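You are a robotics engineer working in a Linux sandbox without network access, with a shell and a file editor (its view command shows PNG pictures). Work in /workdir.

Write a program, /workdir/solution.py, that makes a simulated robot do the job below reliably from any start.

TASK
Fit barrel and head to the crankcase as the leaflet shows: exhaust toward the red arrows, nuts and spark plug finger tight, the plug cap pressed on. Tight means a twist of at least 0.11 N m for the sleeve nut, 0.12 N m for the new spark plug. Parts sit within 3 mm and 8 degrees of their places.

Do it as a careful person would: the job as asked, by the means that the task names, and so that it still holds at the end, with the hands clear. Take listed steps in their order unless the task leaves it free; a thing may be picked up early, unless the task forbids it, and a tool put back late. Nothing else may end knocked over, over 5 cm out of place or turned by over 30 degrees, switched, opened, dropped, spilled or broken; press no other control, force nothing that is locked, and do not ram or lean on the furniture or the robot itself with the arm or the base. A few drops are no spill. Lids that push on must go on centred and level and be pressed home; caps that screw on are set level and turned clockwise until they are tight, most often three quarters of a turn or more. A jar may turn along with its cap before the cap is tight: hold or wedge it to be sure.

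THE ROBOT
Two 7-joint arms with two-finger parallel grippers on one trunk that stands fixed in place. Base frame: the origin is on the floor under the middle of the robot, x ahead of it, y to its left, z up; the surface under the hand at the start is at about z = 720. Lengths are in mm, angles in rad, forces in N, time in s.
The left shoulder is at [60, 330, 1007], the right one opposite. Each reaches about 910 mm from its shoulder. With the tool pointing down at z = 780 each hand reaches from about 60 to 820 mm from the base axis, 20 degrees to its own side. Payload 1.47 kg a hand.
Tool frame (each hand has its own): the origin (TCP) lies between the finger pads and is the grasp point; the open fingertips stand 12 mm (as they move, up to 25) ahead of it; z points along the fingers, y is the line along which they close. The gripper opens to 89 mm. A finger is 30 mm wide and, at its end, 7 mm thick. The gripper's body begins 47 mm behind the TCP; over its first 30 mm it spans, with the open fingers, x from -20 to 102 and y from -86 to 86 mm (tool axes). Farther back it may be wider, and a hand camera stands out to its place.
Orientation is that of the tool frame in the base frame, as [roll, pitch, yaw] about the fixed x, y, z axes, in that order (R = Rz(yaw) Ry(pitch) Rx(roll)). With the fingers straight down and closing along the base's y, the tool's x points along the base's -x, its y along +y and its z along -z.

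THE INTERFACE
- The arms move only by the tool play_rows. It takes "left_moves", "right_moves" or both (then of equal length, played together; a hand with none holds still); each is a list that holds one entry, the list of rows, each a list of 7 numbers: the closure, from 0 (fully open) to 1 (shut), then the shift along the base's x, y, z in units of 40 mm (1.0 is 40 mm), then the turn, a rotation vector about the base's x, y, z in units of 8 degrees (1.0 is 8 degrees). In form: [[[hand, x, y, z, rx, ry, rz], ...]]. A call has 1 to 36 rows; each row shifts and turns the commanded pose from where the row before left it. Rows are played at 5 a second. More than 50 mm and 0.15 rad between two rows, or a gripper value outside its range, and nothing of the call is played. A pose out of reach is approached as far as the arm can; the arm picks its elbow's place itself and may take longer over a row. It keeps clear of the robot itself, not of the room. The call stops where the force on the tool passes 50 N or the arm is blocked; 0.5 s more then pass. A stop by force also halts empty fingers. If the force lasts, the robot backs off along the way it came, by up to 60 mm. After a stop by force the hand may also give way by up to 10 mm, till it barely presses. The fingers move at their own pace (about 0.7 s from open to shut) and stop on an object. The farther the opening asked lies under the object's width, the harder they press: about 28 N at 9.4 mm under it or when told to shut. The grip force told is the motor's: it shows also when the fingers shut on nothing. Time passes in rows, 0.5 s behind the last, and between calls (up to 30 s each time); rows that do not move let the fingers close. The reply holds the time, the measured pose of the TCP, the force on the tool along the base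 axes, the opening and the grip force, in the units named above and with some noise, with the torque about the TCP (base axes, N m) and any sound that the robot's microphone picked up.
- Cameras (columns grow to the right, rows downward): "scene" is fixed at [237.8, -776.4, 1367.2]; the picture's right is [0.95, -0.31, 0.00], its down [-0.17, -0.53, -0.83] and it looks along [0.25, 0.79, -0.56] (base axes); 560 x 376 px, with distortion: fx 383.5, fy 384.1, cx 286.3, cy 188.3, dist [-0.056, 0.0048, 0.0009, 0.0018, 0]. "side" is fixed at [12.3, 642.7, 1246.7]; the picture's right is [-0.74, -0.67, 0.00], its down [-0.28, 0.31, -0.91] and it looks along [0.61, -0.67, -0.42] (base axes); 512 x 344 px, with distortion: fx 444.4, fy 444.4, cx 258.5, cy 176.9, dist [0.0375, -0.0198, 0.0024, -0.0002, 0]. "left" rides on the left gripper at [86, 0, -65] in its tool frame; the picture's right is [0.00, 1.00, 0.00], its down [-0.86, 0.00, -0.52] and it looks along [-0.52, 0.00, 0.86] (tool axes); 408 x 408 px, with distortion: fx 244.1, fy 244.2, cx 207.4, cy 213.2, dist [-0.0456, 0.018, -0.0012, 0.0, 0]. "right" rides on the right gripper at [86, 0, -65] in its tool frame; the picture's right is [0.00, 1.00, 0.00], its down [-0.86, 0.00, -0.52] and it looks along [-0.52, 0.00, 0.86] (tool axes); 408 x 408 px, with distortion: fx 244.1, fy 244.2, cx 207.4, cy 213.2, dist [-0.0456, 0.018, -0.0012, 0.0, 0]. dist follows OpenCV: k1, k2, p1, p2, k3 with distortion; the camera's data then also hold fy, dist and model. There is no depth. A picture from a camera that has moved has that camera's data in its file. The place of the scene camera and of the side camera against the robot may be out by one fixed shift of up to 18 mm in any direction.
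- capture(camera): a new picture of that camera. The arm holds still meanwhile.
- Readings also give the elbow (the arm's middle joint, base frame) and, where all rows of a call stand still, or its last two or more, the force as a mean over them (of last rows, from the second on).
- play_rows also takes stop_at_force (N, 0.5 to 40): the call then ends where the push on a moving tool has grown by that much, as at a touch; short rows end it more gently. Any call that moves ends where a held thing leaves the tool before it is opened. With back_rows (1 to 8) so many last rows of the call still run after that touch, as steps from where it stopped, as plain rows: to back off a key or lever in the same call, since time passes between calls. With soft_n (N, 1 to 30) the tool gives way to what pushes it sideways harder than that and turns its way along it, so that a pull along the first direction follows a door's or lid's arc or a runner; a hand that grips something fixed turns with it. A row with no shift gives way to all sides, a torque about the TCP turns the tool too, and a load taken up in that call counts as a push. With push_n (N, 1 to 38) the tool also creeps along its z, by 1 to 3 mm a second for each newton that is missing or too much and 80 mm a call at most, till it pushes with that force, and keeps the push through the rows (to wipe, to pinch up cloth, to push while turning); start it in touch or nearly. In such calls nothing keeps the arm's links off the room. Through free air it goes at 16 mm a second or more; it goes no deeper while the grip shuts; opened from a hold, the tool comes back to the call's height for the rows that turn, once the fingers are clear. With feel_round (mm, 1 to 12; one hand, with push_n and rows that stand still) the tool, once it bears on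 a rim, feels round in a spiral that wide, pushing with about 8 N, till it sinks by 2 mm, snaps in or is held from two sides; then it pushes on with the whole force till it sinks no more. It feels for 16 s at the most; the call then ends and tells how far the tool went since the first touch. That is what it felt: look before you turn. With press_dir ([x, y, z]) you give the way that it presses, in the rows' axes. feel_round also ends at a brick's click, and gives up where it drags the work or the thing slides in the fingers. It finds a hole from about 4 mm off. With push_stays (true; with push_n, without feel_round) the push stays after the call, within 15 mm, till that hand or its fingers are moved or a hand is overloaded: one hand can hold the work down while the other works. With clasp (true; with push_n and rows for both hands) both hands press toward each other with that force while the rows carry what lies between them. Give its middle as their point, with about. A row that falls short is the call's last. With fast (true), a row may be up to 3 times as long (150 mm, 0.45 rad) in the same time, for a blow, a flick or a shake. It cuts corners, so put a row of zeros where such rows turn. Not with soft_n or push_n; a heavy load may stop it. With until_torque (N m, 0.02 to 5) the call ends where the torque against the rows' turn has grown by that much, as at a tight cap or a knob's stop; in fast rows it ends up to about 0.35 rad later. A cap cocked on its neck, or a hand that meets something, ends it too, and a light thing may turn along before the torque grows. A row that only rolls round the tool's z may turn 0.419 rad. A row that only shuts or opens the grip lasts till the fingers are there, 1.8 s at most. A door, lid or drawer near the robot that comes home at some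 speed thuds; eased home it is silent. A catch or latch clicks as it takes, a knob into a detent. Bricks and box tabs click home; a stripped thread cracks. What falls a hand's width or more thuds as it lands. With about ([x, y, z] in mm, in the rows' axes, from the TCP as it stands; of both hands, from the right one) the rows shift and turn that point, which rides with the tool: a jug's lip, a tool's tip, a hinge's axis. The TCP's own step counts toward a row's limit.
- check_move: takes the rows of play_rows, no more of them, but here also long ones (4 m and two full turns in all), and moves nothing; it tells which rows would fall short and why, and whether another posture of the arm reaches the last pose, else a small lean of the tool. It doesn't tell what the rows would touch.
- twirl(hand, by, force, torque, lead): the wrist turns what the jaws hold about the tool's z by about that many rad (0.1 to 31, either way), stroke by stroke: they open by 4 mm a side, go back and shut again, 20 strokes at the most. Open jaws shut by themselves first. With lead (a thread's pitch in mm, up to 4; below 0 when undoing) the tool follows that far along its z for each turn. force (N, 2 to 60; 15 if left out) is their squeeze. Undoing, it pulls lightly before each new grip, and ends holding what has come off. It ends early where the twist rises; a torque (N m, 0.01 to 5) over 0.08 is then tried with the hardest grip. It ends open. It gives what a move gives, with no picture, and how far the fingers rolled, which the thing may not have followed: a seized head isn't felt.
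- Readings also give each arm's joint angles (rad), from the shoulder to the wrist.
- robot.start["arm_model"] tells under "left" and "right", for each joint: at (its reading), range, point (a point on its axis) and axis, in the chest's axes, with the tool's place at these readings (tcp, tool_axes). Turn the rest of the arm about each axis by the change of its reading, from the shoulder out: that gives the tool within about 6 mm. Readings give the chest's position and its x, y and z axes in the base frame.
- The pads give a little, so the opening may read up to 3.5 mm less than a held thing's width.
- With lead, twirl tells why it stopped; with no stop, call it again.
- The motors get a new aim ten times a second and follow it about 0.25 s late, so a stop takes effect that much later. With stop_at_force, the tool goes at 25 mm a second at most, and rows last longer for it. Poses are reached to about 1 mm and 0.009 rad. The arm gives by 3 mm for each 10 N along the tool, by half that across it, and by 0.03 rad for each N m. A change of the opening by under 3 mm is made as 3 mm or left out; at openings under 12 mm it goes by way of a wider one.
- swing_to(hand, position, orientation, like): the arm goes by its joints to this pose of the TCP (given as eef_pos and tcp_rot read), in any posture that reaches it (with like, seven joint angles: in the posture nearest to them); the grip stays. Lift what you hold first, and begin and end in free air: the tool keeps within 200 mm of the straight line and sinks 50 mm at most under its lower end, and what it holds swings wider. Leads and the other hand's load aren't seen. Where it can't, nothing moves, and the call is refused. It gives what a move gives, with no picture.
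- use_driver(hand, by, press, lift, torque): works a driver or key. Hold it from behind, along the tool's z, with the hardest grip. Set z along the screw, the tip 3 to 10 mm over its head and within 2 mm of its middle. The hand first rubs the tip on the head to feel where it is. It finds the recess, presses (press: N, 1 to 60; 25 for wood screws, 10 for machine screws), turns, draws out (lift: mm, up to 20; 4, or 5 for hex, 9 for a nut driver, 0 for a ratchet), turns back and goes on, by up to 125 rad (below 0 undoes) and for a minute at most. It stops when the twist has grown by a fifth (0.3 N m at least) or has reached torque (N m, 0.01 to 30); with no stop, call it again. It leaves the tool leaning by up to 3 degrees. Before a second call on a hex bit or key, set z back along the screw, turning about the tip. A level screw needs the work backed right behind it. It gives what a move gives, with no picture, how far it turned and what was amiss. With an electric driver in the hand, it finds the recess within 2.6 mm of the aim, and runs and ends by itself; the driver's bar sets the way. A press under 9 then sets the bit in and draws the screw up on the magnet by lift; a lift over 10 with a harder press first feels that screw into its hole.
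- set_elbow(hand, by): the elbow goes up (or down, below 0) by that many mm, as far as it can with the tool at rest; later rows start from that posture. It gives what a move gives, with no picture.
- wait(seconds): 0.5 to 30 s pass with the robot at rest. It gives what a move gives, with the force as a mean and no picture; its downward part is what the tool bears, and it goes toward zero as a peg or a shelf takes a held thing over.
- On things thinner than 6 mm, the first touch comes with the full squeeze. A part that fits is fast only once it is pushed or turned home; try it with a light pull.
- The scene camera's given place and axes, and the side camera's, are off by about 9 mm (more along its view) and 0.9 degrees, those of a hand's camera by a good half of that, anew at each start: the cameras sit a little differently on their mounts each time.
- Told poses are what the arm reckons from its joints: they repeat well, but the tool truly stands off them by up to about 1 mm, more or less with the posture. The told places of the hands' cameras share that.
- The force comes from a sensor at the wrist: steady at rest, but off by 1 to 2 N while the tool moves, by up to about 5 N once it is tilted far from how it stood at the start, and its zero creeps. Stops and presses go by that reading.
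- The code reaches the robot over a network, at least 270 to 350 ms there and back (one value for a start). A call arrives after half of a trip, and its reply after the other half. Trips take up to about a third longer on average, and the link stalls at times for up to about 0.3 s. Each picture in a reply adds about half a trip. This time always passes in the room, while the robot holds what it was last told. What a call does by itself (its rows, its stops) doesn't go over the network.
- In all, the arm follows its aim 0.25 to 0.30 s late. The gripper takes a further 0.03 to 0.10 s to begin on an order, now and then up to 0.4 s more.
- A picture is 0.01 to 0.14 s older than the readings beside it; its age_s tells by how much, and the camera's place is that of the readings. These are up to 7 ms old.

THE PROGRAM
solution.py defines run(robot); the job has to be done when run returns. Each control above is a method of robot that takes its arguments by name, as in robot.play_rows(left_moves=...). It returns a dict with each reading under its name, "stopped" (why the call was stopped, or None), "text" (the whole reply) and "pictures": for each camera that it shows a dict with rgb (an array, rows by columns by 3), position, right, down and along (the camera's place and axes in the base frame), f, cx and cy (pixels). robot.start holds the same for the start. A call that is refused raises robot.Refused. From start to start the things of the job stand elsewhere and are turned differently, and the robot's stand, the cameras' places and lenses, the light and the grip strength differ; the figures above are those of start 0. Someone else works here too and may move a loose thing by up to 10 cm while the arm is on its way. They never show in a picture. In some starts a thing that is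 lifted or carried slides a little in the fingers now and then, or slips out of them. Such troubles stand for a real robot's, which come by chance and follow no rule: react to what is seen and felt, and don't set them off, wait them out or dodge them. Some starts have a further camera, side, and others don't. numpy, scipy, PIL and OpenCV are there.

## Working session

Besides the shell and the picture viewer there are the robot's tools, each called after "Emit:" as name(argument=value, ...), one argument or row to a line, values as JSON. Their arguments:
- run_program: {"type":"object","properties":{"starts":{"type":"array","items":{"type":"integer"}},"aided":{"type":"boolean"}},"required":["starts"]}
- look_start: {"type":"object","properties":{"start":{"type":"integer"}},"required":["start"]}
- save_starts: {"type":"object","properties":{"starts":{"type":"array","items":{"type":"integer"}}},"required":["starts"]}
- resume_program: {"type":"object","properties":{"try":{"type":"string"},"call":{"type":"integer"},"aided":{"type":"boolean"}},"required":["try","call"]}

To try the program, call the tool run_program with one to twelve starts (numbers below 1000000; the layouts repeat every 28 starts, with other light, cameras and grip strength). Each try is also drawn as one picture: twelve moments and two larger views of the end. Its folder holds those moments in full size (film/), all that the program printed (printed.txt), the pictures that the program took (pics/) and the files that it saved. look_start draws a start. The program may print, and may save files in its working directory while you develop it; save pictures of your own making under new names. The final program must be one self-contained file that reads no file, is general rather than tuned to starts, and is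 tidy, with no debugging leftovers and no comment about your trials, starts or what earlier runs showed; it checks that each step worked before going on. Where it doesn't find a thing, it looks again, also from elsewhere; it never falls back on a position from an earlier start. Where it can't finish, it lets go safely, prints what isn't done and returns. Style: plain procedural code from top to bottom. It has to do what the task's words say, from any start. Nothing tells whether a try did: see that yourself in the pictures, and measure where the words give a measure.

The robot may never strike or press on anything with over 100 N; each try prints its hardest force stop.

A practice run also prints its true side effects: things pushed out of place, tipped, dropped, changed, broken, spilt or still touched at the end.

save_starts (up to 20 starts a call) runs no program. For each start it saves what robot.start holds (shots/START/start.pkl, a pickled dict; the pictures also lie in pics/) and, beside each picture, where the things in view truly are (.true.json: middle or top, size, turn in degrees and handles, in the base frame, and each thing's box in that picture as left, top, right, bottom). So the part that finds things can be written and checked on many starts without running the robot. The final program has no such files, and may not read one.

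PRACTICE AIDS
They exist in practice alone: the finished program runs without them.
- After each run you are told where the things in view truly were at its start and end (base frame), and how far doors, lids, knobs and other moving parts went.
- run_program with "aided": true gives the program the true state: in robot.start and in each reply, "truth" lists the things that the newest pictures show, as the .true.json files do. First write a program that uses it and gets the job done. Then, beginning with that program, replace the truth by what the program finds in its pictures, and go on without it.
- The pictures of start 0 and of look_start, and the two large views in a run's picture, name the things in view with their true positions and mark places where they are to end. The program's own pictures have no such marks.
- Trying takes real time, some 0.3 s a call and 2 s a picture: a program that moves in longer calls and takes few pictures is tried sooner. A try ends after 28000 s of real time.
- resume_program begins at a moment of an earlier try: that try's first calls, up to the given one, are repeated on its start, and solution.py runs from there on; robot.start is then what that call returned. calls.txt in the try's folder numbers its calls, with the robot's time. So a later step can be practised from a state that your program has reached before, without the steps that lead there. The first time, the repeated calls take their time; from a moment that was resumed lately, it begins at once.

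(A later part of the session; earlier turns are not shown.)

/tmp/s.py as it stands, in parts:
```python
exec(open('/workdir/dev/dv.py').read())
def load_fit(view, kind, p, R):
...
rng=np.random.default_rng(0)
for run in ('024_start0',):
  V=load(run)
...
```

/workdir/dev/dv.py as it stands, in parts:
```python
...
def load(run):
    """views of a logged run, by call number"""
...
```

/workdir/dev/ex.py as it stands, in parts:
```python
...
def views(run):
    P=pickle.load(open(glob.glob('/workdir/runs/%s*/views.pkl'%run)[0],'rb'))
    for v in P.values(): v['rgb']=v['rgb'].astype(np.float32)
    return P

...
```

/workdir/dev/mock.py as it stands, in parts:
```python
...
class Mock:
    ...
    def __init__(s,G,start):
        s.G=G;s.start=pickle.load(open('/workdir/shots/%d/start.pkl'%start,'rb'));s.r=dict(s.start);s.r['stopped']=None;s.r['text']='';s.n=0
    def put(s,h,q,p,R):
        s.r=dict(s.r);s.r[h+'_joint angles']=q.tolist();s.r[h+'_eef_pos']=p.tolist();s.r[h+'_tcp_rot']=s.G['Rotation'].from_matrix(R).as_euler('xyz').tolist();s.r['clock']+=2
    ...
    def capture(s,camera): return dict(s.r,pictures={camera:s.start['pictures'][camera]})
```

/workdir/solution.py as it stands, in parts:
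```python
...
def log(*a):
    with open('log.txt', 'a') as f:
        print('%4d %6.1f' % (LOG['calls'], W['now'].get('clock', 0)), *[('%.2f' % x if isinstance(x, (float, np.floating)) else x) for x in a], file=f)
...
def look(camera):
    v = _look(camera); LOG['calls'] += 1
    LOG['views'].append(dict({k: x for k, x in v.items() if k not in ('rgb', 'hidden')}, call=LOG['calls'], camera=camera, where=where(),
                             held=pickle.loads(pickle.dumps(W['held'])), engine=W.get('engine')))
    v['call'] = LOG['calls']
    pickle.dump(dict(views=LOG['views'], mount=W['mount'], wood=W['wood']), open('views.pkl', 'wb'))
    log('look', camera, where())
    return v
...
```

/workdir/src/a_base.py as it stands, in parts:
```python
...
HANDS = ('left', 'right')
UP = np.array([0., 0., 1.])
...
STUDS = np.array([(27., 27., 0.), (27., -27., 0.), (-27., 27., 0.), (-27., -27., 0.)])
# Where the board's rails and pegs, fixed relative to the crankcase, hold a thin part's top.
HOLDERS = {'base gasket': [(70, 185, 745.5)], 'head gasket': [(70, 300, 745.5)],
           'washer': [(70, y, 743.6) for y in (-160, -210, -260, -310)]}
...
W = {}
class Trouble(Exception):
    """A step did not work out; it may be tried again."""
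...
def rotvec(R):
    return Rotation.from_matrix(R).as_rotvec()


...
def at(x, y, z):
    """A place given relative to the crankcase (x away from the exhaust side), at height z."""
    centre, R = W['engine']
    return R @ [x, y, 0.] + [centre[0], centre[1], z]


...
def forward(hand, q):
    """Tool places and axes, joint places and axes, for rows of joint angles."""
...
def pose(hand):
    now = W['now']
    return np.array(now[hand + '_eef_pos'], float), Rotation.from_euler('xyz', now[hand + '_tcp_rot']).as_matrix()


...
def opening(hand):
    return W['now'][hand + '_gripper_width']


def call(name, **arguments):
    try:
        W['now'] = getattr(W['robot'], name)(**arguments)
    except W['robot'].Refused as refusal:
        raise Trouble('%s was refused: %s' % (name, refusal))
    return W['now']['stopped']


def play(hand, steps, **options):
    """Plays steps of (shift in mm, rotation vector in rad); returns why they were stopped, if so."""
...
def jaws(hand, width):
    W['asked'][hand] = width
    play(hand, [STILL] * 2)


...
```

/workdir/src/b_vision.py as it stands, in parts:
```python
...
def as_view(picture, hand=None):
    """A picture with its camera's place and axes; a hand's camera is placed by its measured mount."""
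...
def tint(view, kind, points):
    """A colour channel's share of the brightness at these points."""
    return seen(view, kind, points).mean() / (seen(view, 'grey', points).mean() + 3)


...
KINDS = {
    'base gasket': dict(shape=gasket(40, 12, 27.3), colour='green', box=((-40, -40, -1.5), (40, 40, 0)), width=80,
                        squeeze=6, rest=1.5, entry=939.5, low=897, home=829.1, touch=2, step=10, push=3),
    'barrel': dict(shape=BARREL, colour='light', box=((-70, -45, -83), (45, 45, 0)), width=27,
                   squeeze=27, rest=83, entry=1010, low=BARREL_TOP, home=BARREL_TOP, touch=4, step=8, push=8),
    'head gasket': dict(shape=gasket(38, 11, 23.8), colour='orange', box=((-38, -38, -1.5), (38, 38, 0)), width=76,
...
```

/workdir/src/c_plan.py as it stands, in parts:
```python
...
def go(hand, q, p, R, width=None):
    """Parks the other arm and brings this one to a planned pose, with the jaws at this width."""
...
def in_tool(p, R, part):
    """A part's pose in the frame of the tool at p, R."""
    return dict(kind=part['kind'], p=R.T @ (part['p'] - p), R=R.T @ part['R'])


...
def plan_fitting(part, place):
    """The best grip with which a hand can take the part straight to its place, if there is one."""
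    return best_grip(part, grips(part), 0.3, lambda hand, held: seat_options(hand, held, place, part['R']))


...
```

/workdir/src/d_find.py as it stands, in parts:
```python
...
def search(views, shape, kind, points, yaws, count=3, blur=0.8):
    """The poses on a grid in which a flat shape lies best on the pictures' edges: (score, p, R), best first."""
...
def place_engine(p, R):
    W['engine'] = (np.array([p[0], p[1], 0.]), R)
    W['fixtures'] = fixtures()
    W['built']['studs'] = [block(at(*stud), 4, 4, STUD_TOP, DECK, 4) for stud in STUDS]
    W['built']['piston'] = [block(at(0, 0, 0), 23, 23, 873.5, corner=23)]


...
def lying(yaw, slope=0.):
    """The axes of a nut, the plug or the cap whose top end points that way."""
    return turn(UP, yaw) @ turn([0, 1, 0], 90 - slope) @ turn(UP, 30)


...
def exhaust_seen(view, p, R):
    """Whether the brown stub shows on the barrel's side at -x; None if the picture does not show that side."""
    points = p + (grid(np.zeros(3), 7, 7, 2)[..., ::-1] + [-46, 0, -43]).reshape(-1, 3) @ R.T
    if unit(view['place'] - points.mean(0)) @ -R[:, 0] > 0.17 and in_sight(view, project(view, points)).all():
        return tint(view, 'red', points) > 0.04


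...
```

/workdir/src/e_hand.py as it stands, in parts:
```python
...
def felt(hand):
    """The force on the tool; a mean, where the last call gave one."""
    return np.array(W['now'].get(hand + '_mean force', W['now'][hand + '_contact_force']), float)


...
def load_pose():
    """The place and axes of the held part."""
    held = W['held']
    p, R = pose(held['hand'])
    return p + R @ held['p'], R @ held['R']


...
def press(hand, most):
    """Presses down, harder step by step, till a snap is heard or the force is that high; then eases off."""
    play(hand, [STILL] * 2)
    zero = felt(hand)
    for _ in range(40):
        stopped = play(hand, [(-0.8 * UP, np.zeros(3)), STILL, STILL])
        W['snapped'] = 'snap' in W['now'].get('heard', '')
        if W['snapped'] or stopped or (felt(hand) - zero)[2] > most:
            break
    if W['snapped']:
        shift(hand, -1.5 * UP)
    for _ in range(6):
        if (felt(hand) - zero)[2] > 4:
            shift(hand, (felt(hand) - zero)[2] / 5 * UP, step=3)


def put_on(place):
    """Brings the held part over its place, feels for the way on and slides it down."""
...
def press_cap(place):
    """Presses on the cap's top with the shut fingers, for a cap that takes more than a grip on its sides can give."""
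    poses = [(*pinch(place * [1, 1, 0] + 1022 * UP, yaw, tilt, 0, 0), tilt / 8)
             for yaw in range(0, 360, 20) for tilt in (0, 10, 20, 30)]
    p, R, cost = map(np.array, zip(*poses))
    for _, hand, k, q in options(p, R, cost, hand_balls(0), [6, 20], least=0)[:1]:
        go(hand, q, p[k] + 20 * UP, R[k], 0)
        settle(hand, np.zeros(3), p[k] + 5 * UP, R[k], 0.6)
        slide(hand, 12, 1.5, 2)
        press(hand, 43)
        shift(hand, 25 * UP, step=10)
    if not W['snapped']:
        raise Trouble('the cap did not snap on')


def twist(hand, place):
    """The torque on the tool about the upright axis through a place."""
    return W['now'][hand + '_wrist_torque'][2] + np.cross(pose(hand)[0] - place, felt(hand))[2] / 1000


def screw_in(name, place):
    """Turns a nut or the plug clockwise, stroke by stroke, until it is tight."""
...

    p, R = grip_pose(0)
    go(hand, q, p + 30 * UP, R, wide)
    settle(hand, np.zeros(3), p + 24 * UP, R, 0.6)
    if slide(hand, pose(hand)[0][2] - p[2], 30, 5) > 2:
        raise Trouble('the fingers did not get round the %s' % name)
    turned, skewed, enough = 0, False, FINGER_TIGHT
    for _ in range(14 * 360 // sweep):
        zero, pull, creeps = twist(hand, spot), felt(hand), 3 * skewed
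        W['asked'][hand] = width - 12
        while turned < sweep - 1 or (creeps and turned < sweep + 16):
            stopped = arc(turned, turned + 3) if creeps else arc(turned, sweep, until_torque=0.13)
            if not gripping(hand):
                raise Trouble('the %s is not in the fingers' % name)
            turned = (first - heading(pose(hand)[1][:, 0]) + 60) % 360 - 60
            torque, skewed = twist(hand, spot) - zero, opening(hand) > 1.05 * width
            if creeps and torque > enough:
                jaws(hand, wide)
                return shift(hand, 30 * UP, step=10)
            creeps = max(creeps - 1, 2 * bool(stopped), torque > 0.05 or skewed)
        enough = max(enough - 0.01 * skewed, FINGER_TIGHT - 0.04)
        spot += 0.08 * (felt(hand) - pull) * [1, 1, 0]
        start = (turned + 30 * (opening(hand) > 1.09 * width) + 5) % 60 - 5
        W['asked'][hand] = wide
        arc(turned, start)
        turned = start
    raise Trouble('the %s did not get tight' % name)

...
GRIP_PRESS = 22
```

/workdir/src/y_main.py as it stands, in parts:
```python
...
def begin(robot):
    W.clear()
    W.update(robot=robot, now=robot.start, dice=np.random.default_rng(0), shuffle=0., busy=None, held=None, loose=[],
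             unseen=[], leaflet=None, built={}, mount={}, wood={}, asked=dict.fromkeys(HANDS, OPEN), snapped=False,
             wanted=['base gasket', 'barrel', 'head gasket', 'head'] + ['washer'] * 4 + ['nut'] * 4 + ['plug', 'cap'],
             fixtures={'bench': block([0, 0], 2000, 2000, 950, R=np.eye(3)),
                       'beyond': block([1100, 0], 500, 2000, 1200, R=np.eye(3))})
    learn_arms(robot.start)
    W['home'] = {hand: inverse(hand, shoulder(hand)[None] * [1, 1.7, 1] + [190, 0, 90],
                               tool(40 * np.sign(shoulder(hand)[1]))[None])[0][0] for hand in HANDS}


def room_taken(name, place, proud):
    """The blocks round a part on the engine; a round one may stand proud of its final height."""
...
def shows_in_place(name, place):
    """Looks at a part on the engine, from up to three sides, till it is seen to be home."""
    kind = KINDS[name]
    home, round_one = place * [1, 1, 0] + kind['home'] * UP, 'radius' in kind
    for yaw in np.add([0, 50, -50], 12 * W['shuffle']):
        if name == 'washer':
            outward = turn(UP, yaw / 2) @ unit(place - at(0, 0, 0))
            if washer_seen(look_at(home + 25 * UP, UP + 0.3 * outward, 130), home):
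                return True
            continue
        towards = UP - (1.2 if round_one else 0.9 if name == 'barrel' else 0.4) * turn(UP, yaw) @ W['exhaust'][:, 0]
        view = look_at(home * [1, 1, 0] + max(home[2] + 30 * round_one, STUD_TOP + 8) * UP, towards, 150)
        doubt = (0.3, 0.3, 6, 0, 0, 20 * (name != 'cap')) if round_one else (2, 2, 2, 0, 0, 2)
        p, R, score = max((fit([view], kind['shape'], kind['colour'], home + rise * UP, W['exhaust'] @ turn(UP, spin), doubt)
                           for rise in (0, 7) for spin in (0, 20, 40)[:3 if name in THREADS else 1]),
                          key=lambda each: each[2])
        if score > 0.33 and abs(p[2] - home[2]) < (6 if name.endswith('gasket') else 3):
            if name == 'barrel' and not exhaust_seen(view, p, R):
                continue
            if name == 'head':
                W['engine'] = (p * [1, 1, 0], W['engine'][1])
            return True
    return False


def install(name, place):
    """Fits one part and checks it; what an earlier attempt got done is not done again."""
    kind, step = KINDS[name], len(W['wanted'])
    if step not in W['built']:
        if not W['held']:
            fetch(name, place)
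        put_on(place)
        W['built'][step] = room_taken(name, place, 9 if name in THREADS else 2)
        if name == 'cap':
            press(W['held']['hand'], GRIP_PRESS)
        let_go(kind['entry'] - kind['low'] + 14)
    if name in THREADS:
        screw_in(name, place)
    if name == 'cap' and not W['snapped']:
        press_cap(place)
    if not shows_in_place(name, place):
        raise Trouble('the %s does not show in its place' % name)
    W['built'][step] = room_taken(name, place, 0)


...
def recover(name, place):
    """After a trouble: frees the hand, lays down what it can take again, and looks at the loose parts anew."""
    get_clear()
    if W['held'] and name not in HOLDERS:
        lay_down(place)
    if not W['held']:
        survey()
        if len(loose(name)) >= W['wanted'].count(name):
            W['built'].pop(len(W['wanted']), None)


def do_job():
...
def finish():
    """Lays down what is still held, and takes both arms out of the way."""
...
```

```bash
cd /workdir && cat > dev/sub.py <<'E'
A,B,C,D,H,Y=['/workdir/src/%s.py'%n for n in ('a_base','b_vision','c_plan','d_find','e_hand','y_main')]
def sub(f,a,b,n=1):
    s=open(f).read(); assert s.count(a)>=1,(f,a); assert n==0 or s.count(a)==n,(s.count(a),a); open(f,'w').write(s.replace(a,b))
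def func(f,name,new):
    import re
    s=open(f).read(); i=s.index('\ndef %s('%name)+1; m=re.search(r'\n\n\n(?=\S)',s[i:]); j=i+m.start() if m else len(s.rstrip('\n'))
    open(f,'w').write(s[:i]+new.strip('\n')+s[j:])
E
python - <<'E'
exec(open('/workdir/dev/sub.py').read())
sub(A,"""    return W['now']['stopped']


def play""","""    W['heard'] += str(W['now'].get('heard', ''))
    return W['now']['stopped']


def play""")
sub(H,"""        W['snapped'] = 'snap' in W['now'].get('heard', '')
        if W['snapped'] or stopped""","""        if 'snap' in W['heard'] or stopped""")
sub(H,"    if W['snapped']:\n","    if 'snap' in W['heard']:\n")
sub(H,"if not W['snapped']:","if 'snap' not in W['heard']:")
sub(H,"""        zero, pull, creeps = twist(hand, spot), felt(hand), 3 * skewed
        W['asked'][hand] = width - 12
        while turned < sweep - 1 or (creeps and turned < sweep + 16):
""","""        zero, pull, creeps = twist(hand, spot), felt(hand), 3 * skewed
        W['asked'][hand] = width - 12
        for step in range(32):
            if turned > (sweep + 16 if creeps else sweep - 2):
                break
""")
sub(H,"torque > 0.05 or skewed)","torque > 0.05 or skewed) * (step < 24)")
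sub(Y,"snapped=False","heard=''")
sub(Y,"not W['snapped']","'snap' not in W['heard']")
sub(Y,"""        put_on(place)
""","""        W['heard'] = ''
        put_on(place)
        if kind['width'] > 25:
            W['engine'] = (load_pose()[0] * [1, 1, 0], W['engine'][1])
""")
sub(Y,"""            if name == 'barrel' and not exhaust_seen(view, p, R):
                continue
            if name == 'head':
                W['engine'] = (p * [1, 1, 0], W['engine'][1])
            return True
""","""            return name != 'barrel' or exhaust_seen(view, p, R) is not False
""")
sub(D,"return tint(view, 'red', points) > 0.04","return bool(tint(view, 'red', points) > 0.04)")
sub(Y,"if W['held'] and name not in HOLDERS:","if W['held'] and name not in HOLDERS and ('radius' in KINDS[name] or W['shuffle'] % 2 == 0):")
E
cat > dev/wrap.py <<'E'


# ======================================================== development logging
import pickle, sys, time, traceback, os
LOG = dict(views=[], calls=0, t0=time.process_time(), quiet=0)
def fmt(x):
    if isinstance(x, np.ndarray): return '[' + ' '.join('%.1f' % v for v in x).replace('-0.0', '0').replace('.0', '') + ']'
    return '%.2f' % x if isinstance(x, (float, np.floating)) else x
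def log(*a):
    with open('log.txt', 'a') as f:
        print(LOG['calls'], '%.0f' % W['now'].get('clock', 0), *map(fmt, a), file=f)
SKIP = ('call', '_call', 'play', 'move', 'must_move', 'shift', 'swing', 'go', '<listcomp>', '<lambda>', '<genexpr>', 'install', 'do_job', 'fetch', 'examine', 'measure_load_', 'fit', 'look')
def where(n=3):
    return '<'.join([f.name for f in reversed(traceback.extract_stack()[:-2]) if f.name not in SKIP][:n]).split('<run')[0]
def state():
    return {k: v for k, v in W.items() if k not in ('robot', 'now')}
def look(camera):
    r = W['robot'].capture(camera=camera); v = as_view(r['pictures'][camera], camera); LOG['calls'] += 1
    LOG['views'].append(dict({k: x for k, x in v.items() if k not in ('rgb', 'hidden')}, call=LOG['calls'], camera=camera, where=where(4), truth=r.get('truth'),
                             held=pickle.loads(pickle.dumps(W['held'])), engine=W.get('engine'), exhaust=W.get('exhaust'), loose=pickle.loads(pickle.dumps(W['loose'])), wanted=list(W['wanted'])))
    v['call'] = LOG['calls']; LOG['truth'] = r.get('truth')
    pickle.dump(dict(views=LOG['views'], mount=W['mount'], wood=W['wood']), open('views.pkl', 'wb'))
    log('look', camera[0], where(), r.get('heard', ''))
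    return v
_call = call
def call(name, **k):
    LOG['calls'] += 1
    try:
        s = _call(name, **k)
    except Trouble as e:
        LOG['calls'] -= 1; raise
    h = k.get('hand') or ('left' if 'left_moves' in k else 'right'); r = W['now']
    why = (s or '').replace('stopped in', '').replace('the force on the tool changed by as much as was asked', 'FORCE').replace('the torque grew by the amount asked', 'TORQUE').replace('(%s hand)' % h, '').split('; the comm')[0][:120]
    log('.', h[0], pose(h)[0], felt(h), r[h + '_wrist_torque'][2], 'w%.1f/%.0f' % (opening(h), r[h + '_grip_force']), where(2), why)
    if r.get('heard'): log('HEARD', r['heard'])
    return s
_fit = fit
def fit(views, shape, kind, p, R, *a, **k):
    out = _fit(views, shape, kind, p, R, *a, **k)
    if LOG['quiet']: LOG['fits'].append(out[2])
    elif 'mount_from' not in where():
        log('fit', kind, len(views), out[0], 'by', out[0] - p, np.degrees(rotvec(out[1] @ R.T)), float(out[2]), where(1))
    return out
_ml = measure_load
def measure_load(*a):
    LOG.update(quiet=1, fits=[]); p, R = load_pose()
    try: v = _ml(*a)
    finally: LOG['quiet'] = 0
    q, Q = load_pose(); things = LOG['truth'] or []
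    things = things['things'] if isinstance(things, dict) else things
    t = min([t for t in things if W['held']['kind'] in t['name']], key=lambda t: np.linalg.norm(t['centre'] - q), default=None)
    log('load', W['held']['kind'], q, 'tilt %.0f' % np.degrees(np.arccos(min(Q[2, 2], 1))), 'by', q - p, np.degrees(rotvec(Q @ R.T)), float(LOG['fits'][0]), float(max(LOG['fits'][1:])),
        *(['TRUE', t['centre'] - q, t['tilt']] if t else []))
    return v
_mff = mount_from_fingers
def mount_from_fingers(v):
    out = _mff(v); log('mount', out[0], float(out[2])); return out
def Trouble_init(self, *a):
    Exception.__init__(self, *a); log('TROUBLE', *a, where(4))
Trouble.__init__ = Trouble_init
def checkpoint(name):
    if W['wanted'] and W['wanted'][0] == STOP: raise Trouble('dev stop')
    os.makedirs('cp', exist_ok=True); pickle.dump(dict(state(), calls=LOG['calls']), open('cp/%03d.pkl' % LOG['calls'], 'wb')); log('DONE', name, 'cpu %.0f' % (time.process_time() - LOG['t0']))
_recover = recover
def recover(*a):
    os.makedirs('cp', exist_ok=True); pickle.dump(dict(state(), calls=LOG['calls']), open('cp/%03d.pkl' % LOG['calls'], 'wb'))
    return _recover(*a)

RESUME = STOP = None
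_run = run
def run(robot):
    if 'tweak' in globals(): tweak(robot)
    if not RESUME: return _run(robot)
    import base64, zlib
    begin(robot); W.update(pickle.loads(zlib.decompress(base64.b64decode(RESUME)))); LOG['calls'] = W.pop('calls')
    try: do_job()
    except Trouble as e: print('Stopped', e)
    finish()
def print(*a, _p=print, **k):
    if 'file' in k: return _p(*a, **k)
    if str(a[0]).startswith('Stopped'): _p('%d:' % LOG['calls'], *a)
E
cat > dev/tw_press.py <<'E'
def tweak(robot):
    global GRIP_PRESS
    if int(abs(robot.start['left_eef_pos'][0]) * 10) % 2: GRIP_PRESS = 6
E
cat > dev/lg.sh <<'E'
#!/bin/bash
# lg.sh RUN FROM TO [grep -v pattern]; every Nth slide line only
awk -v a=$2 -v b=$3 '$1>=a && $1<=b' /workdir/runs/$1/log.txt | grep -v -E "${4:-^$}" | awk -v N=${N:-1000} '/ slide/{n++; last=$0; if(n%N==0){print; last=""}; next} {if(last!=""){print last; last=""} print}' | cut -d' ' -f1,3- | sed 's/ \. / /' | cut -c1-${W:-130}
E
cat > /tmp/m.py <<'E'
exec(open('/workdir/dev/dv.py').read())
exec(open('/workdir/dev/mock.py').read())
exec(open('/workdir/dev/wrap.py').read().replace("open('log.txt', 'a')","open('/tmp/log.txt', 'a')").replace("open('views.pkl', 'wb')","open('/tmp/views.pkl', 'wb')"))
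from builtins import print
open('/tmp/log.txt','w')
V=load('024_start0');m=Mock(globals(),0);begin(m)
def restore(c):
    W.update(pickle.load(open('/workdir/runs/024_start0/cp/%03d.pkl'%c,'rb')));W['heard']='';W['built']={};place_engine(*W['engine'])
    all_=['base gasket', 'barrel', 'head gasket', 'head'] + ['washer'] * 4 + ['nut'] * 4 + ['plug', 'cap']
    for k,n in enumerate(all_[:14-len(W['wanted'])]): W['built'][14-k]=room_taken(n,at(*STUDS[k%4]) if n in('nut','washer') else at(0,0,0),0)
real=look_at
for c,n,k in ((80,'base gasket',0),(263,'barrel',0),(300,'head gasket',0),(334,'head',0),(391,'washer',0),(334,'washer',1),(512,'washer',3),(627,'nut',0),(699,'nut',1),(783,'nut',2),(627,'nut',3),(993,'plug',0),(860,'plug',0),(1103,'cap',0),(993,'cap',0)):
    restore(c);look_at=lambda *a,**k:V[c]
    print(c,n,shows_in_place(n,at(*STUDS[k]) if n in('nut','washer') else at(0,0,0)),end='; ')
look_at=real
restore(993);W['built'][1]=room_taken('cap',at(0,0,0),2)
for h in HANDS: m.put(h,W['home'][h],*[x[0] for x in forward(h,W['home'][h][None])[:2]])
W['now']=m.r
try: press_cap(at(0,0,0))
except Trouble as e: print(e)
W['built'].pop(1)
m.width=lambda h:0
restore(860);W['built'][2]=room_taken('plug',at(0,0,0),9);m.width=lambda h:21
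try: screw_in('plug',at(0,0,0))
except Trouble as e: print(e)
W['built'].pop(2)
restore(993);m.width=lambda h:20
W['loose']=[dict(kind='cap',p=np.array([419,40,742.]),R=lying(10))]
g=plan_fitting(W['loose'][0],at(0,0,0));h=g['hand'];go(h,g['q'],g['p']+24*UP,g['R'],30);jaws(h,8)
W['held']=dict(in_tool(g['p'],g['R'],W['loose'].pop()),hand=h,had=np.eye(3))
shows_in_place=lambda *a:True;press_cap=lambda *a:0
install('cap',at(0,0,0));finish();print('ok')
E
cd /tmp && python /tmp/m.py && wc -l /tmp/log.txt && grep -E 'press_cap' /tmp/log.txt | head -5; tail -4 /tmp/log.txt; grep load /tmp/log.txt
```

```text
80 base gasket True; 263 barrel True; 300 head gasket True; 334 head True; 391 washer True; 334 washer False; 512 washer True; 627 nut True; 699 nut True; 783 nut True; 627 nut False; 993 plug True; 860 plug False; 1103 cap True; 993 cap False; the cap did not snap on
the plug did not get tight
104 212 . r [542.8 -24.7 974] [0 0 0] 0.00 w31.3/0 arc<screw_in 
105 214 . r [542.8 -24.7 973.1] [0 0 0] 0.00 w21.0/25 arc<screw_in 
106 216 . r [542.8 -24.7 974] [0 0 0] 0.00 w31.3/0 arc<screw_in 
106 216 TROUBLE the plug did not get tight screw_in<<module>Traceback (most recent call last):
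  File "/tmp/m.py", line 29, in <module>
    g=plan_fitting(W['loose'][0],at(0,0,0));h=g['hand'];go(h,g['q'],g['p']+24*UP,g['R'],30);jaws(h,8)
                                              ~^^^^^^^^
TypeError: 'NoneType' object is not subscriptable
```

```bash
cd /workdir; ls; wc -l src/*.py; cat src/a_base.py
```

```text
dev
pics
runs
shots
solution.py
src
start0
truth.txt
  432 src/a_base.py
  294 src/b_vision.py
  280 src/c_plan.py
  310 src/d_find.py
  266 src/e_hand.py
  152 src/y_main.py
 1734 total
import cv2
import numpy as np
from scipy.ndimage import map_coordinates
from scipy.sparse.csgraph import dijkstra
from scipy.spatial.transform import Rotation

HANDS = ('left', 'right')
UP = np.array([0., 0., 1.])
OPEN = 88.8
CAMERA = np.array([86., 0., -65.])
STILL = (np.zeros(3), np.zeros(3))

# Heights in the base frame (mm).
BENCH, BOARD, PLATE, DECK, STUD_TOP = 720., 732., 740., 827.6, 938.
BARREL_TOP, HEAD_FOOT = 901., 902.8
STUDS = np.array([(27., 27., 0.), (27., -27., 0.), (-27., 27., 0.), (-27., -27., 0.)])

# Where the board's rails and pegs, fixed relative to the crankcase, hold a thin part's top.
HOLDERS = {'base gasket': [(70, 185, 745.5)], 'head gasket': [(70, 300, 745.5)],
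           'washer': [(70, y, 743.6) for y in (-160, -210, -260, -310)]}

# What is known of the robot and the room; filled in as the job goes on.
W = {}


class Trouble(Exception):
    """A step did not work out; it may be tried again."""


# ---------------------------------------------------------------- geometry

def turn(axis, degrees):
    return Rotation.from_rotvec(np.multiply.outer(np.radians(degrees), axis)).as_matrix()


def rotvec(R):
    return Rotation.from_matrix(R).as_rotvec()


def unit(v):
    return v / (np.linalg.norm(v, axis=-1, keepdims=True) + 1e-12)


def heading(v):
    return np.degrees(np.arctan2(v[1], v[0]))


def align(a, b):
    """The shortest turn that takes direction a to b."""
    axis = np.cross(a, b)
    return Rotation.from_rotvec(unit(axis) * np.arctan2(np.linalg.norm(axis), a @ b)).as_matrix()


def tool(yaw, tilt=0.):
    """Fingers down, camera on the side that yaw points to; a tilt leans the fingers that way."""
    return turn(UP, yaw) @ turn([0, -1, 0], tilt) @ np.diag([1., -1., -1.])


def tip(width):
    """How far the fingertips stand ahead of the TCP at this opening."""
    return np.sqrt(55 ** 2 - (width / 2 - 8.935) ** 2) - 29.84


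def at(x, y, z):
    """A place given relative to the crankcase (x away from the exhaust side), at height z."""
    centre, R = W['engine']
    return R @ [x, y, 0.] + [centre[0], centre[1], z]


# -------------------------------------------------------------- kinematics

def learn_arms(start):
    chest, axes = np.array(start['chest position']), np.array(start['chest axes']).T
    W['arm'] = {}
    for hand in HANDS:
        model = start['arm_model'][hand]
        axis = unit(np.array(model['axis']) @ axes.T)
        cross = np.cross(np.eye(3), axis[:, None])
        low, high = np.array(model['range']).T
        W['arm'][hand] = dict(at=np.array(model['at']), low=low + 0.03, high=high - 0.03, axis=axis, cross=cross,
                              square=cross @ cross, point=np.array(model['point']) @ axes.T + chest,
                              tcp=axes @ model['tcp'] + chest, R=axes @ np.array(model['tool_axes']).T)


def shoulder(hand):
    return W['arm'][hand]['point'][0]


def forward(hand, q):
    """Tool places and axes, joint places and axes, for rows of joint angles."""
    arm = W['arm'][hand]
    change = (q - arm['at'])[:, :, None, None]
    turns = np.eye(3) + np.sin(change) * arm['cross'] + (1 - np.cos(change)) * arm['square']
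    R, shift = np.tile(np.eye(3), (len(q), 1, 1)), np.zeros((len(q), 3))
    points, axes = np.empty((2, len(q), 7, 3))
    for i in range(7):
        points[:, i], axes[:, i] = R @ arm['point'][i] + shift, R @ arm['axis'][i]
        R = R @ turns[:, i]
        shift = points[:, i] - R @ arm['point'][i]
    return R @ arm['tcp'] + shift, R @ arm['R'], points, axes


def strain(hand, q):
    """How awkward postures are (elbow or wrist rolled, joints near their ends), and the slope of that."""
    arm = W['arm'][hand]
    weight, off = np.array([0, 0, 1., 0, 0.5, 0, 0.02]), q - [0, 0, -0.3, 0, 0, 0, 0]
    over = np.maximum(q - arm['high'] + 0.45, 0) + np.minimum(q - arm['low'] - 0.3, 0)
    return (weight * off ** 2 + 6 * over ** 2).sum(1), weight * off + 6 * over


def inverse(hand, p, R, q=None, steps=12):
    """Joint angles for rows of poses, and how far they fall short: as rows would move from q, else the easiest."""
    arm = W['arm'][hand]
    free = q is None
    if free:
        out = p - shoulder(hand)
        q = np.tile([0, 0.2, -0.3, 1.7, 0, 1.0, 0], (len(p), 1))
        q[:, 0] = np.arctan2(out[:, 1], out[:, 0]) * arm['axis'][0, 2] + 0.3
        _, seed, _, axes = forward(hand, q)
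        twist = seed.transpose(0, 2, 1) @ R
        q[:, 6] = np.arctan2(twist[:, 1, 0] - twist[:, 0, 1], twist[:, 0, 0] + twist[:, 1, 1])
        q[:, 6] *= np.sign(axes[0, 6] @ seed[0, :, 2])
        steps = 36
    q = np.array(np.broadcast_to(q, (len(p), 7)))
    for step in range(steps + 1):
        here, Rh, points, axes = forward(hand, q)
        error = np.c_[p - here, 300 * rotvec(R @ Rh.transpose(0, 2, 1))]
        if step == steps or (not free and np.abs(error).max() < 0.05):
            break
        J = np.concatenate([np.cross(axes, here[:, None] - points), 300 * axes], 2)
        damped = J.transpose(0, 2, 1) @ J + np.eye(6) * (30 + 40 * np.linalg.norm(error, axis=1))[:, None, None]
        pull = -0.3 * strain(hand, q)[1] if free and 4 < step < steps - 8 else 0 * q
        change = pull + (J @ np.linalg.solve(damped, (error - np.einsum('nj,njk->nk', pull, J))[..., None]))[..., 0]
        q = q + change * np.minimum(1, 0.4 / (np.abs(change).max(1, keepdims=True) + 1e-9))
        if free and step < 12:
            q[:, 6] = (q[:, 6] + np.pi) % (2 * np.pi) - np.pi
        else:
            q = np.clip(q, arm['low'], arm['high'])
    return q, np.linalg.norm(error, axis=1)


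def usable(hand, q):
    """Whether postures leave room for small corrections: the elbow not straight, no joint at its end."""
    arm = W['arm'][hand]
    return (q[:, 3] > 0.6) & (q > arm['low'] + 0.06).all(1) & (q < arm['high'] - 0.06).all(1)


# -------------------------------------------------------------- clearances

def block(centre, half_x, half_y, top, bottom=0., corner=0., R=None):
    """An upright box with rounded corners, lined up with the crankcase unless R is given."""
    R = W['engine'][1] if R is None else R
    return [centre[0], centre[1], R[0, 0], R[1, 0], half_x - corner, half_y - corner, corner, bottom, top]


def fixtures():
    """The board and what is fixed on and around it, by name."""
    found = {'bench': block(at(0, 0, 0), 2000, 2000, BENCH),
             'board': block(at(-30, 0, 0), 165, 390, BOARD),
             'plate': block(at(0, 0, 0), 75, 90, PLATE),
             'case': block(at(0, 0, 0), 54, 42, DECK, corner=12),
             'shaft': block(at(0, -6, 0), 12, 74, 792, 760),
             'shelf': block(at(450, 25, 0), 257, 385, 850, 805),
             'on shelf': block(at(500, 25, 0), 255, 385, 1050, 805),
             'left clutter': block(at(100, 800, 0), 300, 290, 930),
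             'right clutter': block(at(0, -900, 0), 300, 290, 830),
             'far clutter': block(at(400, -600, 0), 260, 260, 790, corner=70),
             'stand': block([-100, 0], 250, 700, 750, R=np.eye(3)),
             'post': block([-100, 0], 40, 40, 1600, R=np.eye(3)),
             'holder': block(at(-57, -180, 0), 12, 12, 749, corner=12)}
    for k, (x, y) in enumerate([(1, 0), (-1, 0), (0, 1), (0, -1)]):
        found['jig %d' % k] = block(at(81 * x, 96 * y, 0), 5 + 16 * abs(y), 5 + 16 * abs(x), 739)
        found['peg %d' % k] = block(at(*HOLDERS['washer'][k]), 6, 6, 743, corner=6)
    edge, R = W['leaflet'] or (at(158, 110, 0), W['engine'][1])
    for top, below in ((875, 850), (905, 875), (945, 905), (1000, 945), (1070, 1000), (1160, 1070)):
        found['leaflet %d' % top] = block(edge + R @ [98 + (below - 850) / 3, 85, 0], 100, 220, top, 850, R=R)
    for hand in HANDS:
        found[hand + ' arm base'] = block(shoulder(hand), 70, 70, 1080, corner=70)
    for name in ('base gasket', 'head gasket'):
        found['rails of ' + name] = block(at(*HOLDERS[name][0]), 35, 30, 744)
    return found


def part_block(part):
    p, R, kind = part['p'], part['R'], KINDS[part['kind']]
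    if 'radius' not in kind:
        (x0, y0, _), (x1, y1, z1) = kind['box']
        return block(p + R @ [(x0 + x1) / 2, 0, 0], (x1 - x0) / 2, (y1 - y0) / 2, p[2] + z1, corner=8, R=R)
    half, radius, rise, run = kind['box'][1][2], kind['radius'], abs(R[2, 2]), np.hypot(*R[:2, 2])
    return block(p, half * run + radius * rise, radius, p[2] + half * rise + radius * run, corner=2,
                 R=turn(UP, heading(R[:, 2])))


def obstacles(without=None, unseen=True):
    """The fixtures, the engine as far as it is built, the loose parts but for one, and room not yet looked into."""
    loose = [part_block(part) for part in W['loose'] if part is not without]
    return np.array([*W['fixtures'].values(), *sum(W['built'].values(), []), *loose, *W['unseen'] * unseen])


def other_arm(hand, q=None):
    """Blocks round the other arm, as it stands or in posture q."""
    p, _, points, _ = (v[0] for v in forward(other(hand), (joints(other(hand)) if q is None else q)[None]))
    balls = [(p + 95 * UP, 125)] + [(points[3] + share * (points[end] - points[3]), 75)
                                    for end in (1, 4) for share in (0, 0.35, 0.7, 1)]
    return np.array([block(middle, r, r, middle[2] + r, middle[2] - r, r, np.eye(3)) for middle, r in balls])


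def gaps(balls, radii, blocks, far=40.):
    """For sets of balls (sets, balls, 3), the gap that each ball leaves to the nearest block, if that is not far."""
    low, high = balls.min((0, 1)) - radii.max() - far, balls.max((0, 1)) + radii.max() + far
    least = np.full(balls.shape[:2], far + radii.max(), np.float32)
    x, y, z = np.moveaxis(balls.astype(np.float32), 2, 0)
    for cx, cy, cos, sin, hx, hy, corner, bottom, top in blocks.astype(np.float32):
        size = np.array([abs(cos) * hx + abs(sin) * hy, abs(sin) * hx + abs(cos) * hy]) + corner
        if top < low[2] or np.any([cx, cy] + size < low[:2]) or np.any([cx, cy] - size > high[:2]):
            continue
        a = np.abs((x - cx) * cos + (y - cy) * sin) - hx
        b = np.abs((y - cy) * cos - (x - cx) * sin) - hy
        side = np.hypot(np.maximum(a, 0), np.maximum(b, 0)) + np.minimum(np.maximum(a, b), 0) - corner
        over = np.maximum(z - top, bottom - z)
        least = np.minimum(least, np.hypot(np.maximum(side, 0), np.maximum(over, 0))
                           + np.minimum(np.maximum(side, over), 0))
    return least - radii


def hand_balls(width):
    """Balls (x, y, z, radius; tool frame) that cover the gripper; all but the fingers' include a margin."""
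    half, end, swing = width / 2, tip(width), 0.85 * (1 - width / OPEN)
    balls = [(x, half + y, end - z, 0) for x in (-15, -7.5, 0, 7.5, 15)
             for y, z in ((0, 0), (7, 0), (7, 7), (12, 14), (12, 24), (12, 36), (0, 12))]
    root = np.array([half + 9, end - 46])
    bend = [28 + 52 * np.cos(swing) - 23 * np.sin(swing), -92 + 52 * np.sin(swing) + 23 * np.cos(swing)]
    balls += [(0, *(root + t * (bend - root)), r) for t, r in ((0, 15), (0.5, 13), (1, 13))]
    balls += [(0, 34, -70, 28), (0, 26, -100, 35), (0, 16, -135, 41), (0, 48, -54, 11), (-46, 12, -90, 16),
              (-46, 12, -114, 16), (14, 22, -55, 13), (-14, 22, -55, 13)]
    balls += [(x, -y, z, r) for x, y, z, r in balls]
    balls += [(0, 0, -70, 28), (94, 0, -83, 29), (62, 0, -108, 14), (0, 0, -175, 48), (0, 0, -215, 48),
              (0, 0, -255, 50)]
    return np.array(balls, float)


def load_balls(hand):
    """Balls (tool frame) over the faces of what the hand holds."""
    held = W['held']
    if not held or held['hand'] != hand:
        return np.zeros((0, 4))
    grid = np.meshgrid(*[np.linspace(a, b, int((b - a) / 24) + 2) for a, b in zip(*KINDS[held['kind']]['box'])])
    points = np.stack(grid, -1).reshape(-1, 3) @ held['R'].T + held['p']
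    return np.c_[points, np.zeros(len(points))]


def hand_gap(p, R, balls, blocks):
    return gaps(p[:, None] + balls[:, :3] @ R.transpose(0, 2, 1), balls[:, 3], blocks).min(1)


def arm_gap(hand, q, blocks):
    points = forward(hand, q)[2]
    share = np.linspace(0, 1, 5)[:, None]
    balls = points[:, None, 4] * (1 - share) + points[:, None, 3] * share
    return gaps(balls, np.array([68., 60, 60, 62, 70]), blocks).min(1)


# ------------------------------------------------------------------ moving

def other(hand):
    return HANDS[hand == HANDS[0]]


def pose(hand):
    now = W['now']
    return np.array(now[hand + '_eef_pos'], float), Rotation.from_euler('xyz', now[hand + '_tcp_rot']).as_matrix()


def joints(hand):
    return np.array(W['now'][hand + '_joint angles'], float)


def opening(hand):
    return W['now'][hand + '_gripper_width']


def call(name, **arguments):
    try:
        W['now'] = getattr(W['robot'], name)(**arguments)
    except W['robot'].Refused as refusal:
        raise Trouble('%s was refused: %s' % (name, refusal))
    W['heard'] += str(W['now'].get('heard', ''))
    return W['now']['stopped']


def play(hand, steps, **options):
    """Plays steps of (shift in mm, rotation vector in rad); returns why they were stopped, if so."""
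    closure = float(np.clip(1 - W['asked'][hand] / OPEN, 0, 1))
    rows = [[closure, *map(float, np.divide(d, 40)), *map(float, np.degrees(v) / 8)] for d, v in steps]
    for first in range(0, len(rows), 36):
        if call('play_rows', **{hand + '_moves': [rows[first:first + 36]]}, **options):
            break
    return W['now']['stopped']


def jaws(hand, width):
    W['asked'][hand] = width
    play(hand, [STILL] * 2)


def move(hand, p, R=None, step=30., **options):
    """A straight move; returns why it was stopped, if so."""
    here, Rh = pose(hand)
    d, v = p - here, np.zeros(3) if R is None else rotvec(R @ Rh.T)
    n = int(max(1, np.ceil(np.linalg.norm(d) / step), np.ceil(np.linalg.norm(v) / 0.12)))
    return play(hand, [(d / n, v / n)] * n, **options)


def shift(hand, d, **options):
    return move(hand, pose(hand)[0] + d, **options)


def must_move(hand, p, R=None, **options):
    stopped = move(hand, p, R, **options)
    if stopped or np.linalg.norm(pose(hand)[0] - p) > 8:
        raise Trouble('the %s hand did not get where it was sent (%s)' % (hand, stopped))


def settle(hand, point, place, R, within=0.4):
    """Brings a point of the tool frame to a place as exactly as the joints' steps allow."""
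    for attempt in range(14):
        p, Rh = pose(hand)
        error = place - p - Rh @ point
        angle = rotvec(R @ Rh.T)
        if np.hypot(*error[:2]) < within * (1 + attempt / 14) and abs(error[2]) < 0.7 and np.abs(angle).max() < 0.006:
            return
        if attempt == 0:
            must_move(hand, place - R @ point, R, step=15)
        else:
            dither = W['dice'].normal(0, 0.001, 3)
            must_move(hand, p + 0.7 * error, Rotation.from_rotvec(0.6 * angle + dither).as_matrix() @ Rh)


def swing(hand, q, p=None, R=None, splits=2):
    """A joint move to posture q; a wide one is made in parts, so that it keeps to the way that was checked."""
    way, axes = forward(hand, np.linspace(joints(hand), q, 9))[:2]
    goal, Rg = (way[-1], axes[-1]) if p is None else (p, R)
    wide = (np.linalg.norm(way - np.linspace(way[0], way[-1], 9), axis=1).max() > 140
            or way[:, 2].min() < min(way[0, 2], way[-1, 2]) - 30)
    if not (wide and splits):
        try:
            stopped = call('swing_to', hand=hand, position=goal.tolist(), like=q.tolist(),
                           orientation=Rotation.from_matrix(Rg).as_euler('xyz').tolist())
        except Trouble:
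            if not splits:
                raise
        else:
            if stopped or np.linalg.norm(pose(hand)[0] - goal) > (25 if p is None else 8):
                raise Trouble('the %s arm did not get where it was sent (%s)' % (hand, stopped))
            return
    swing(hand, (joints(hand) + q) / 2, splits=splits - 1)
    swing(hand, q, p, R, splits - 1)


def posture_gaps(hand, q, balls, blocks):
    return np.minimum(hand_gap(*forward(hand, q)[:2], balls, blocks), arm_gap(hand, q, blocks))


def free_way(hand, a, b, balls, blocks):
    """Whether a joint move keeps its distance from all blocks; near its two ends a smaller one will do."""
    length = np.abs(b - a).max()
    way = np.linspace(0, 1, int(length / 0.03) + 4)
    gap = posture_gaps(hand, a + np.outer(way, b - a), balls, blocks)
    return np.all(gap >= np.minimum(18, np.minimum(gap[0] + 40 * length * way, gap[-1] + 40 * length * (1 - way)) - 2))


def headroom(hand, q, balls, blocks):
    """How far straight up from posture q the hand has the most room for a swing, and the posture there."""
    lifts = np.arange(0., 81, 8)
    p, R = forward(hand, np.tile(q, (len(lifts), 1)))[:2]
    above, short = inverse(hand, p + np.outer(lifts, UP), R, q)
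    gap = posture_gaps(hand, above, balls, blocks)
    open_way = np.cumprod((lifts == 0) | (short < 0.5) & usable(hand, above) & (gap > min(gap[0] - 1, 3)))
    best = np.argmax(np.where(open_way, np.minimum(gap, 22) - lifts / 50, -np.inf))
    return lifts[best], above[best]


def find_way(hand, start, goal, balls, blocks):
    """The stops of the shortest free way between two postures, over postures drawn by lot; None if there is none."""
    dice = W['dice']
    seeds = np.linspace(start, goal, 5)[dice.choice(5, 150, p=[0.3, 0.1, 0.2, 0.1, 0.3])]
    places, axes = forward(hand, seeds)[:2]
    away = dice.random((150, 1)) * UP - dice.random((150, 1)) * axes[:, :, 2] + dice.normal(0, 0.35, (150, 3))
    places += unit(away) * dice.uniform(4, 17, (150, 1)) ** 2
    places[:, 2] = np.minimum(places[:, 2], 1170)
    stops = np.vstack([W['home'][hand], inverse(hand, places, axes, seeds, 15)[0]])
    stops = np.vstack([start, goal, stops[usable(hand, stops) & (posture_gaps(hand, stops, balls, blocks) > 8)]])
    lengths, checked = np.abs(stops[:, None] - stops).max(2) + 0.7, set()
    while len(checked) < 400:
        before, way = dijkstra(lengths, indices=1, return_predecessors=True)[1], [0]
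        if before[0] < 0:
            break
        while way[-1] != 1:
            way.append(before[way[-1]])
        for a, b in sorted(set(zip(way, way[1:])) - checked, key=min):
            checked |= {(a, b)}
            if not free_way(hand, stops[a], stops[b], balls, blocks):
                lengths[a, b] = lengths[b, a] = np.inf
                break
        else:
            return stops[way[1:-1]]
    return None


def travel(hand, q, p=None, R=None):
    """Takes the arm to posture q (that of pose p, R); it leaves and enters tight places straight up and down."""
    blocks = np.vstack([obstacles(), other_arm(hand)])
    balls = np.vstack([hand_balls(max(opening(hand), 12)), load_balls(hand)])
    if free_way(hand, joints(hand), q, balls, blocks):
        return swing(hand, q, p, R)
    lift, _ = headroom(hand, joints(hand), balls, blocks)
    drop, above = (0, q) if p is None else headroom(hand, q, balls, blocks)
    if lift:
        must_move(hand, pose(hand)[0] + lift * UP, step=15)
    for _ in range(3):
        stops = find_way(hand, joints(hand), above, balls, blocks)
        if stops is not None:
            for stop in stops:
                swing(hand, stop)
            swing(hand, above, None if p is None else p + drop * UP, R)
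            return must_move(hand, p, R, step=15) if drop else None
    raise Trouble('no free way for the %s arm' % hand)


def park(hand):
    if np.abs(joints(hand) - W['home'][hand]).max() > 0.25:
        travel(hand, W['home'][hand])
```

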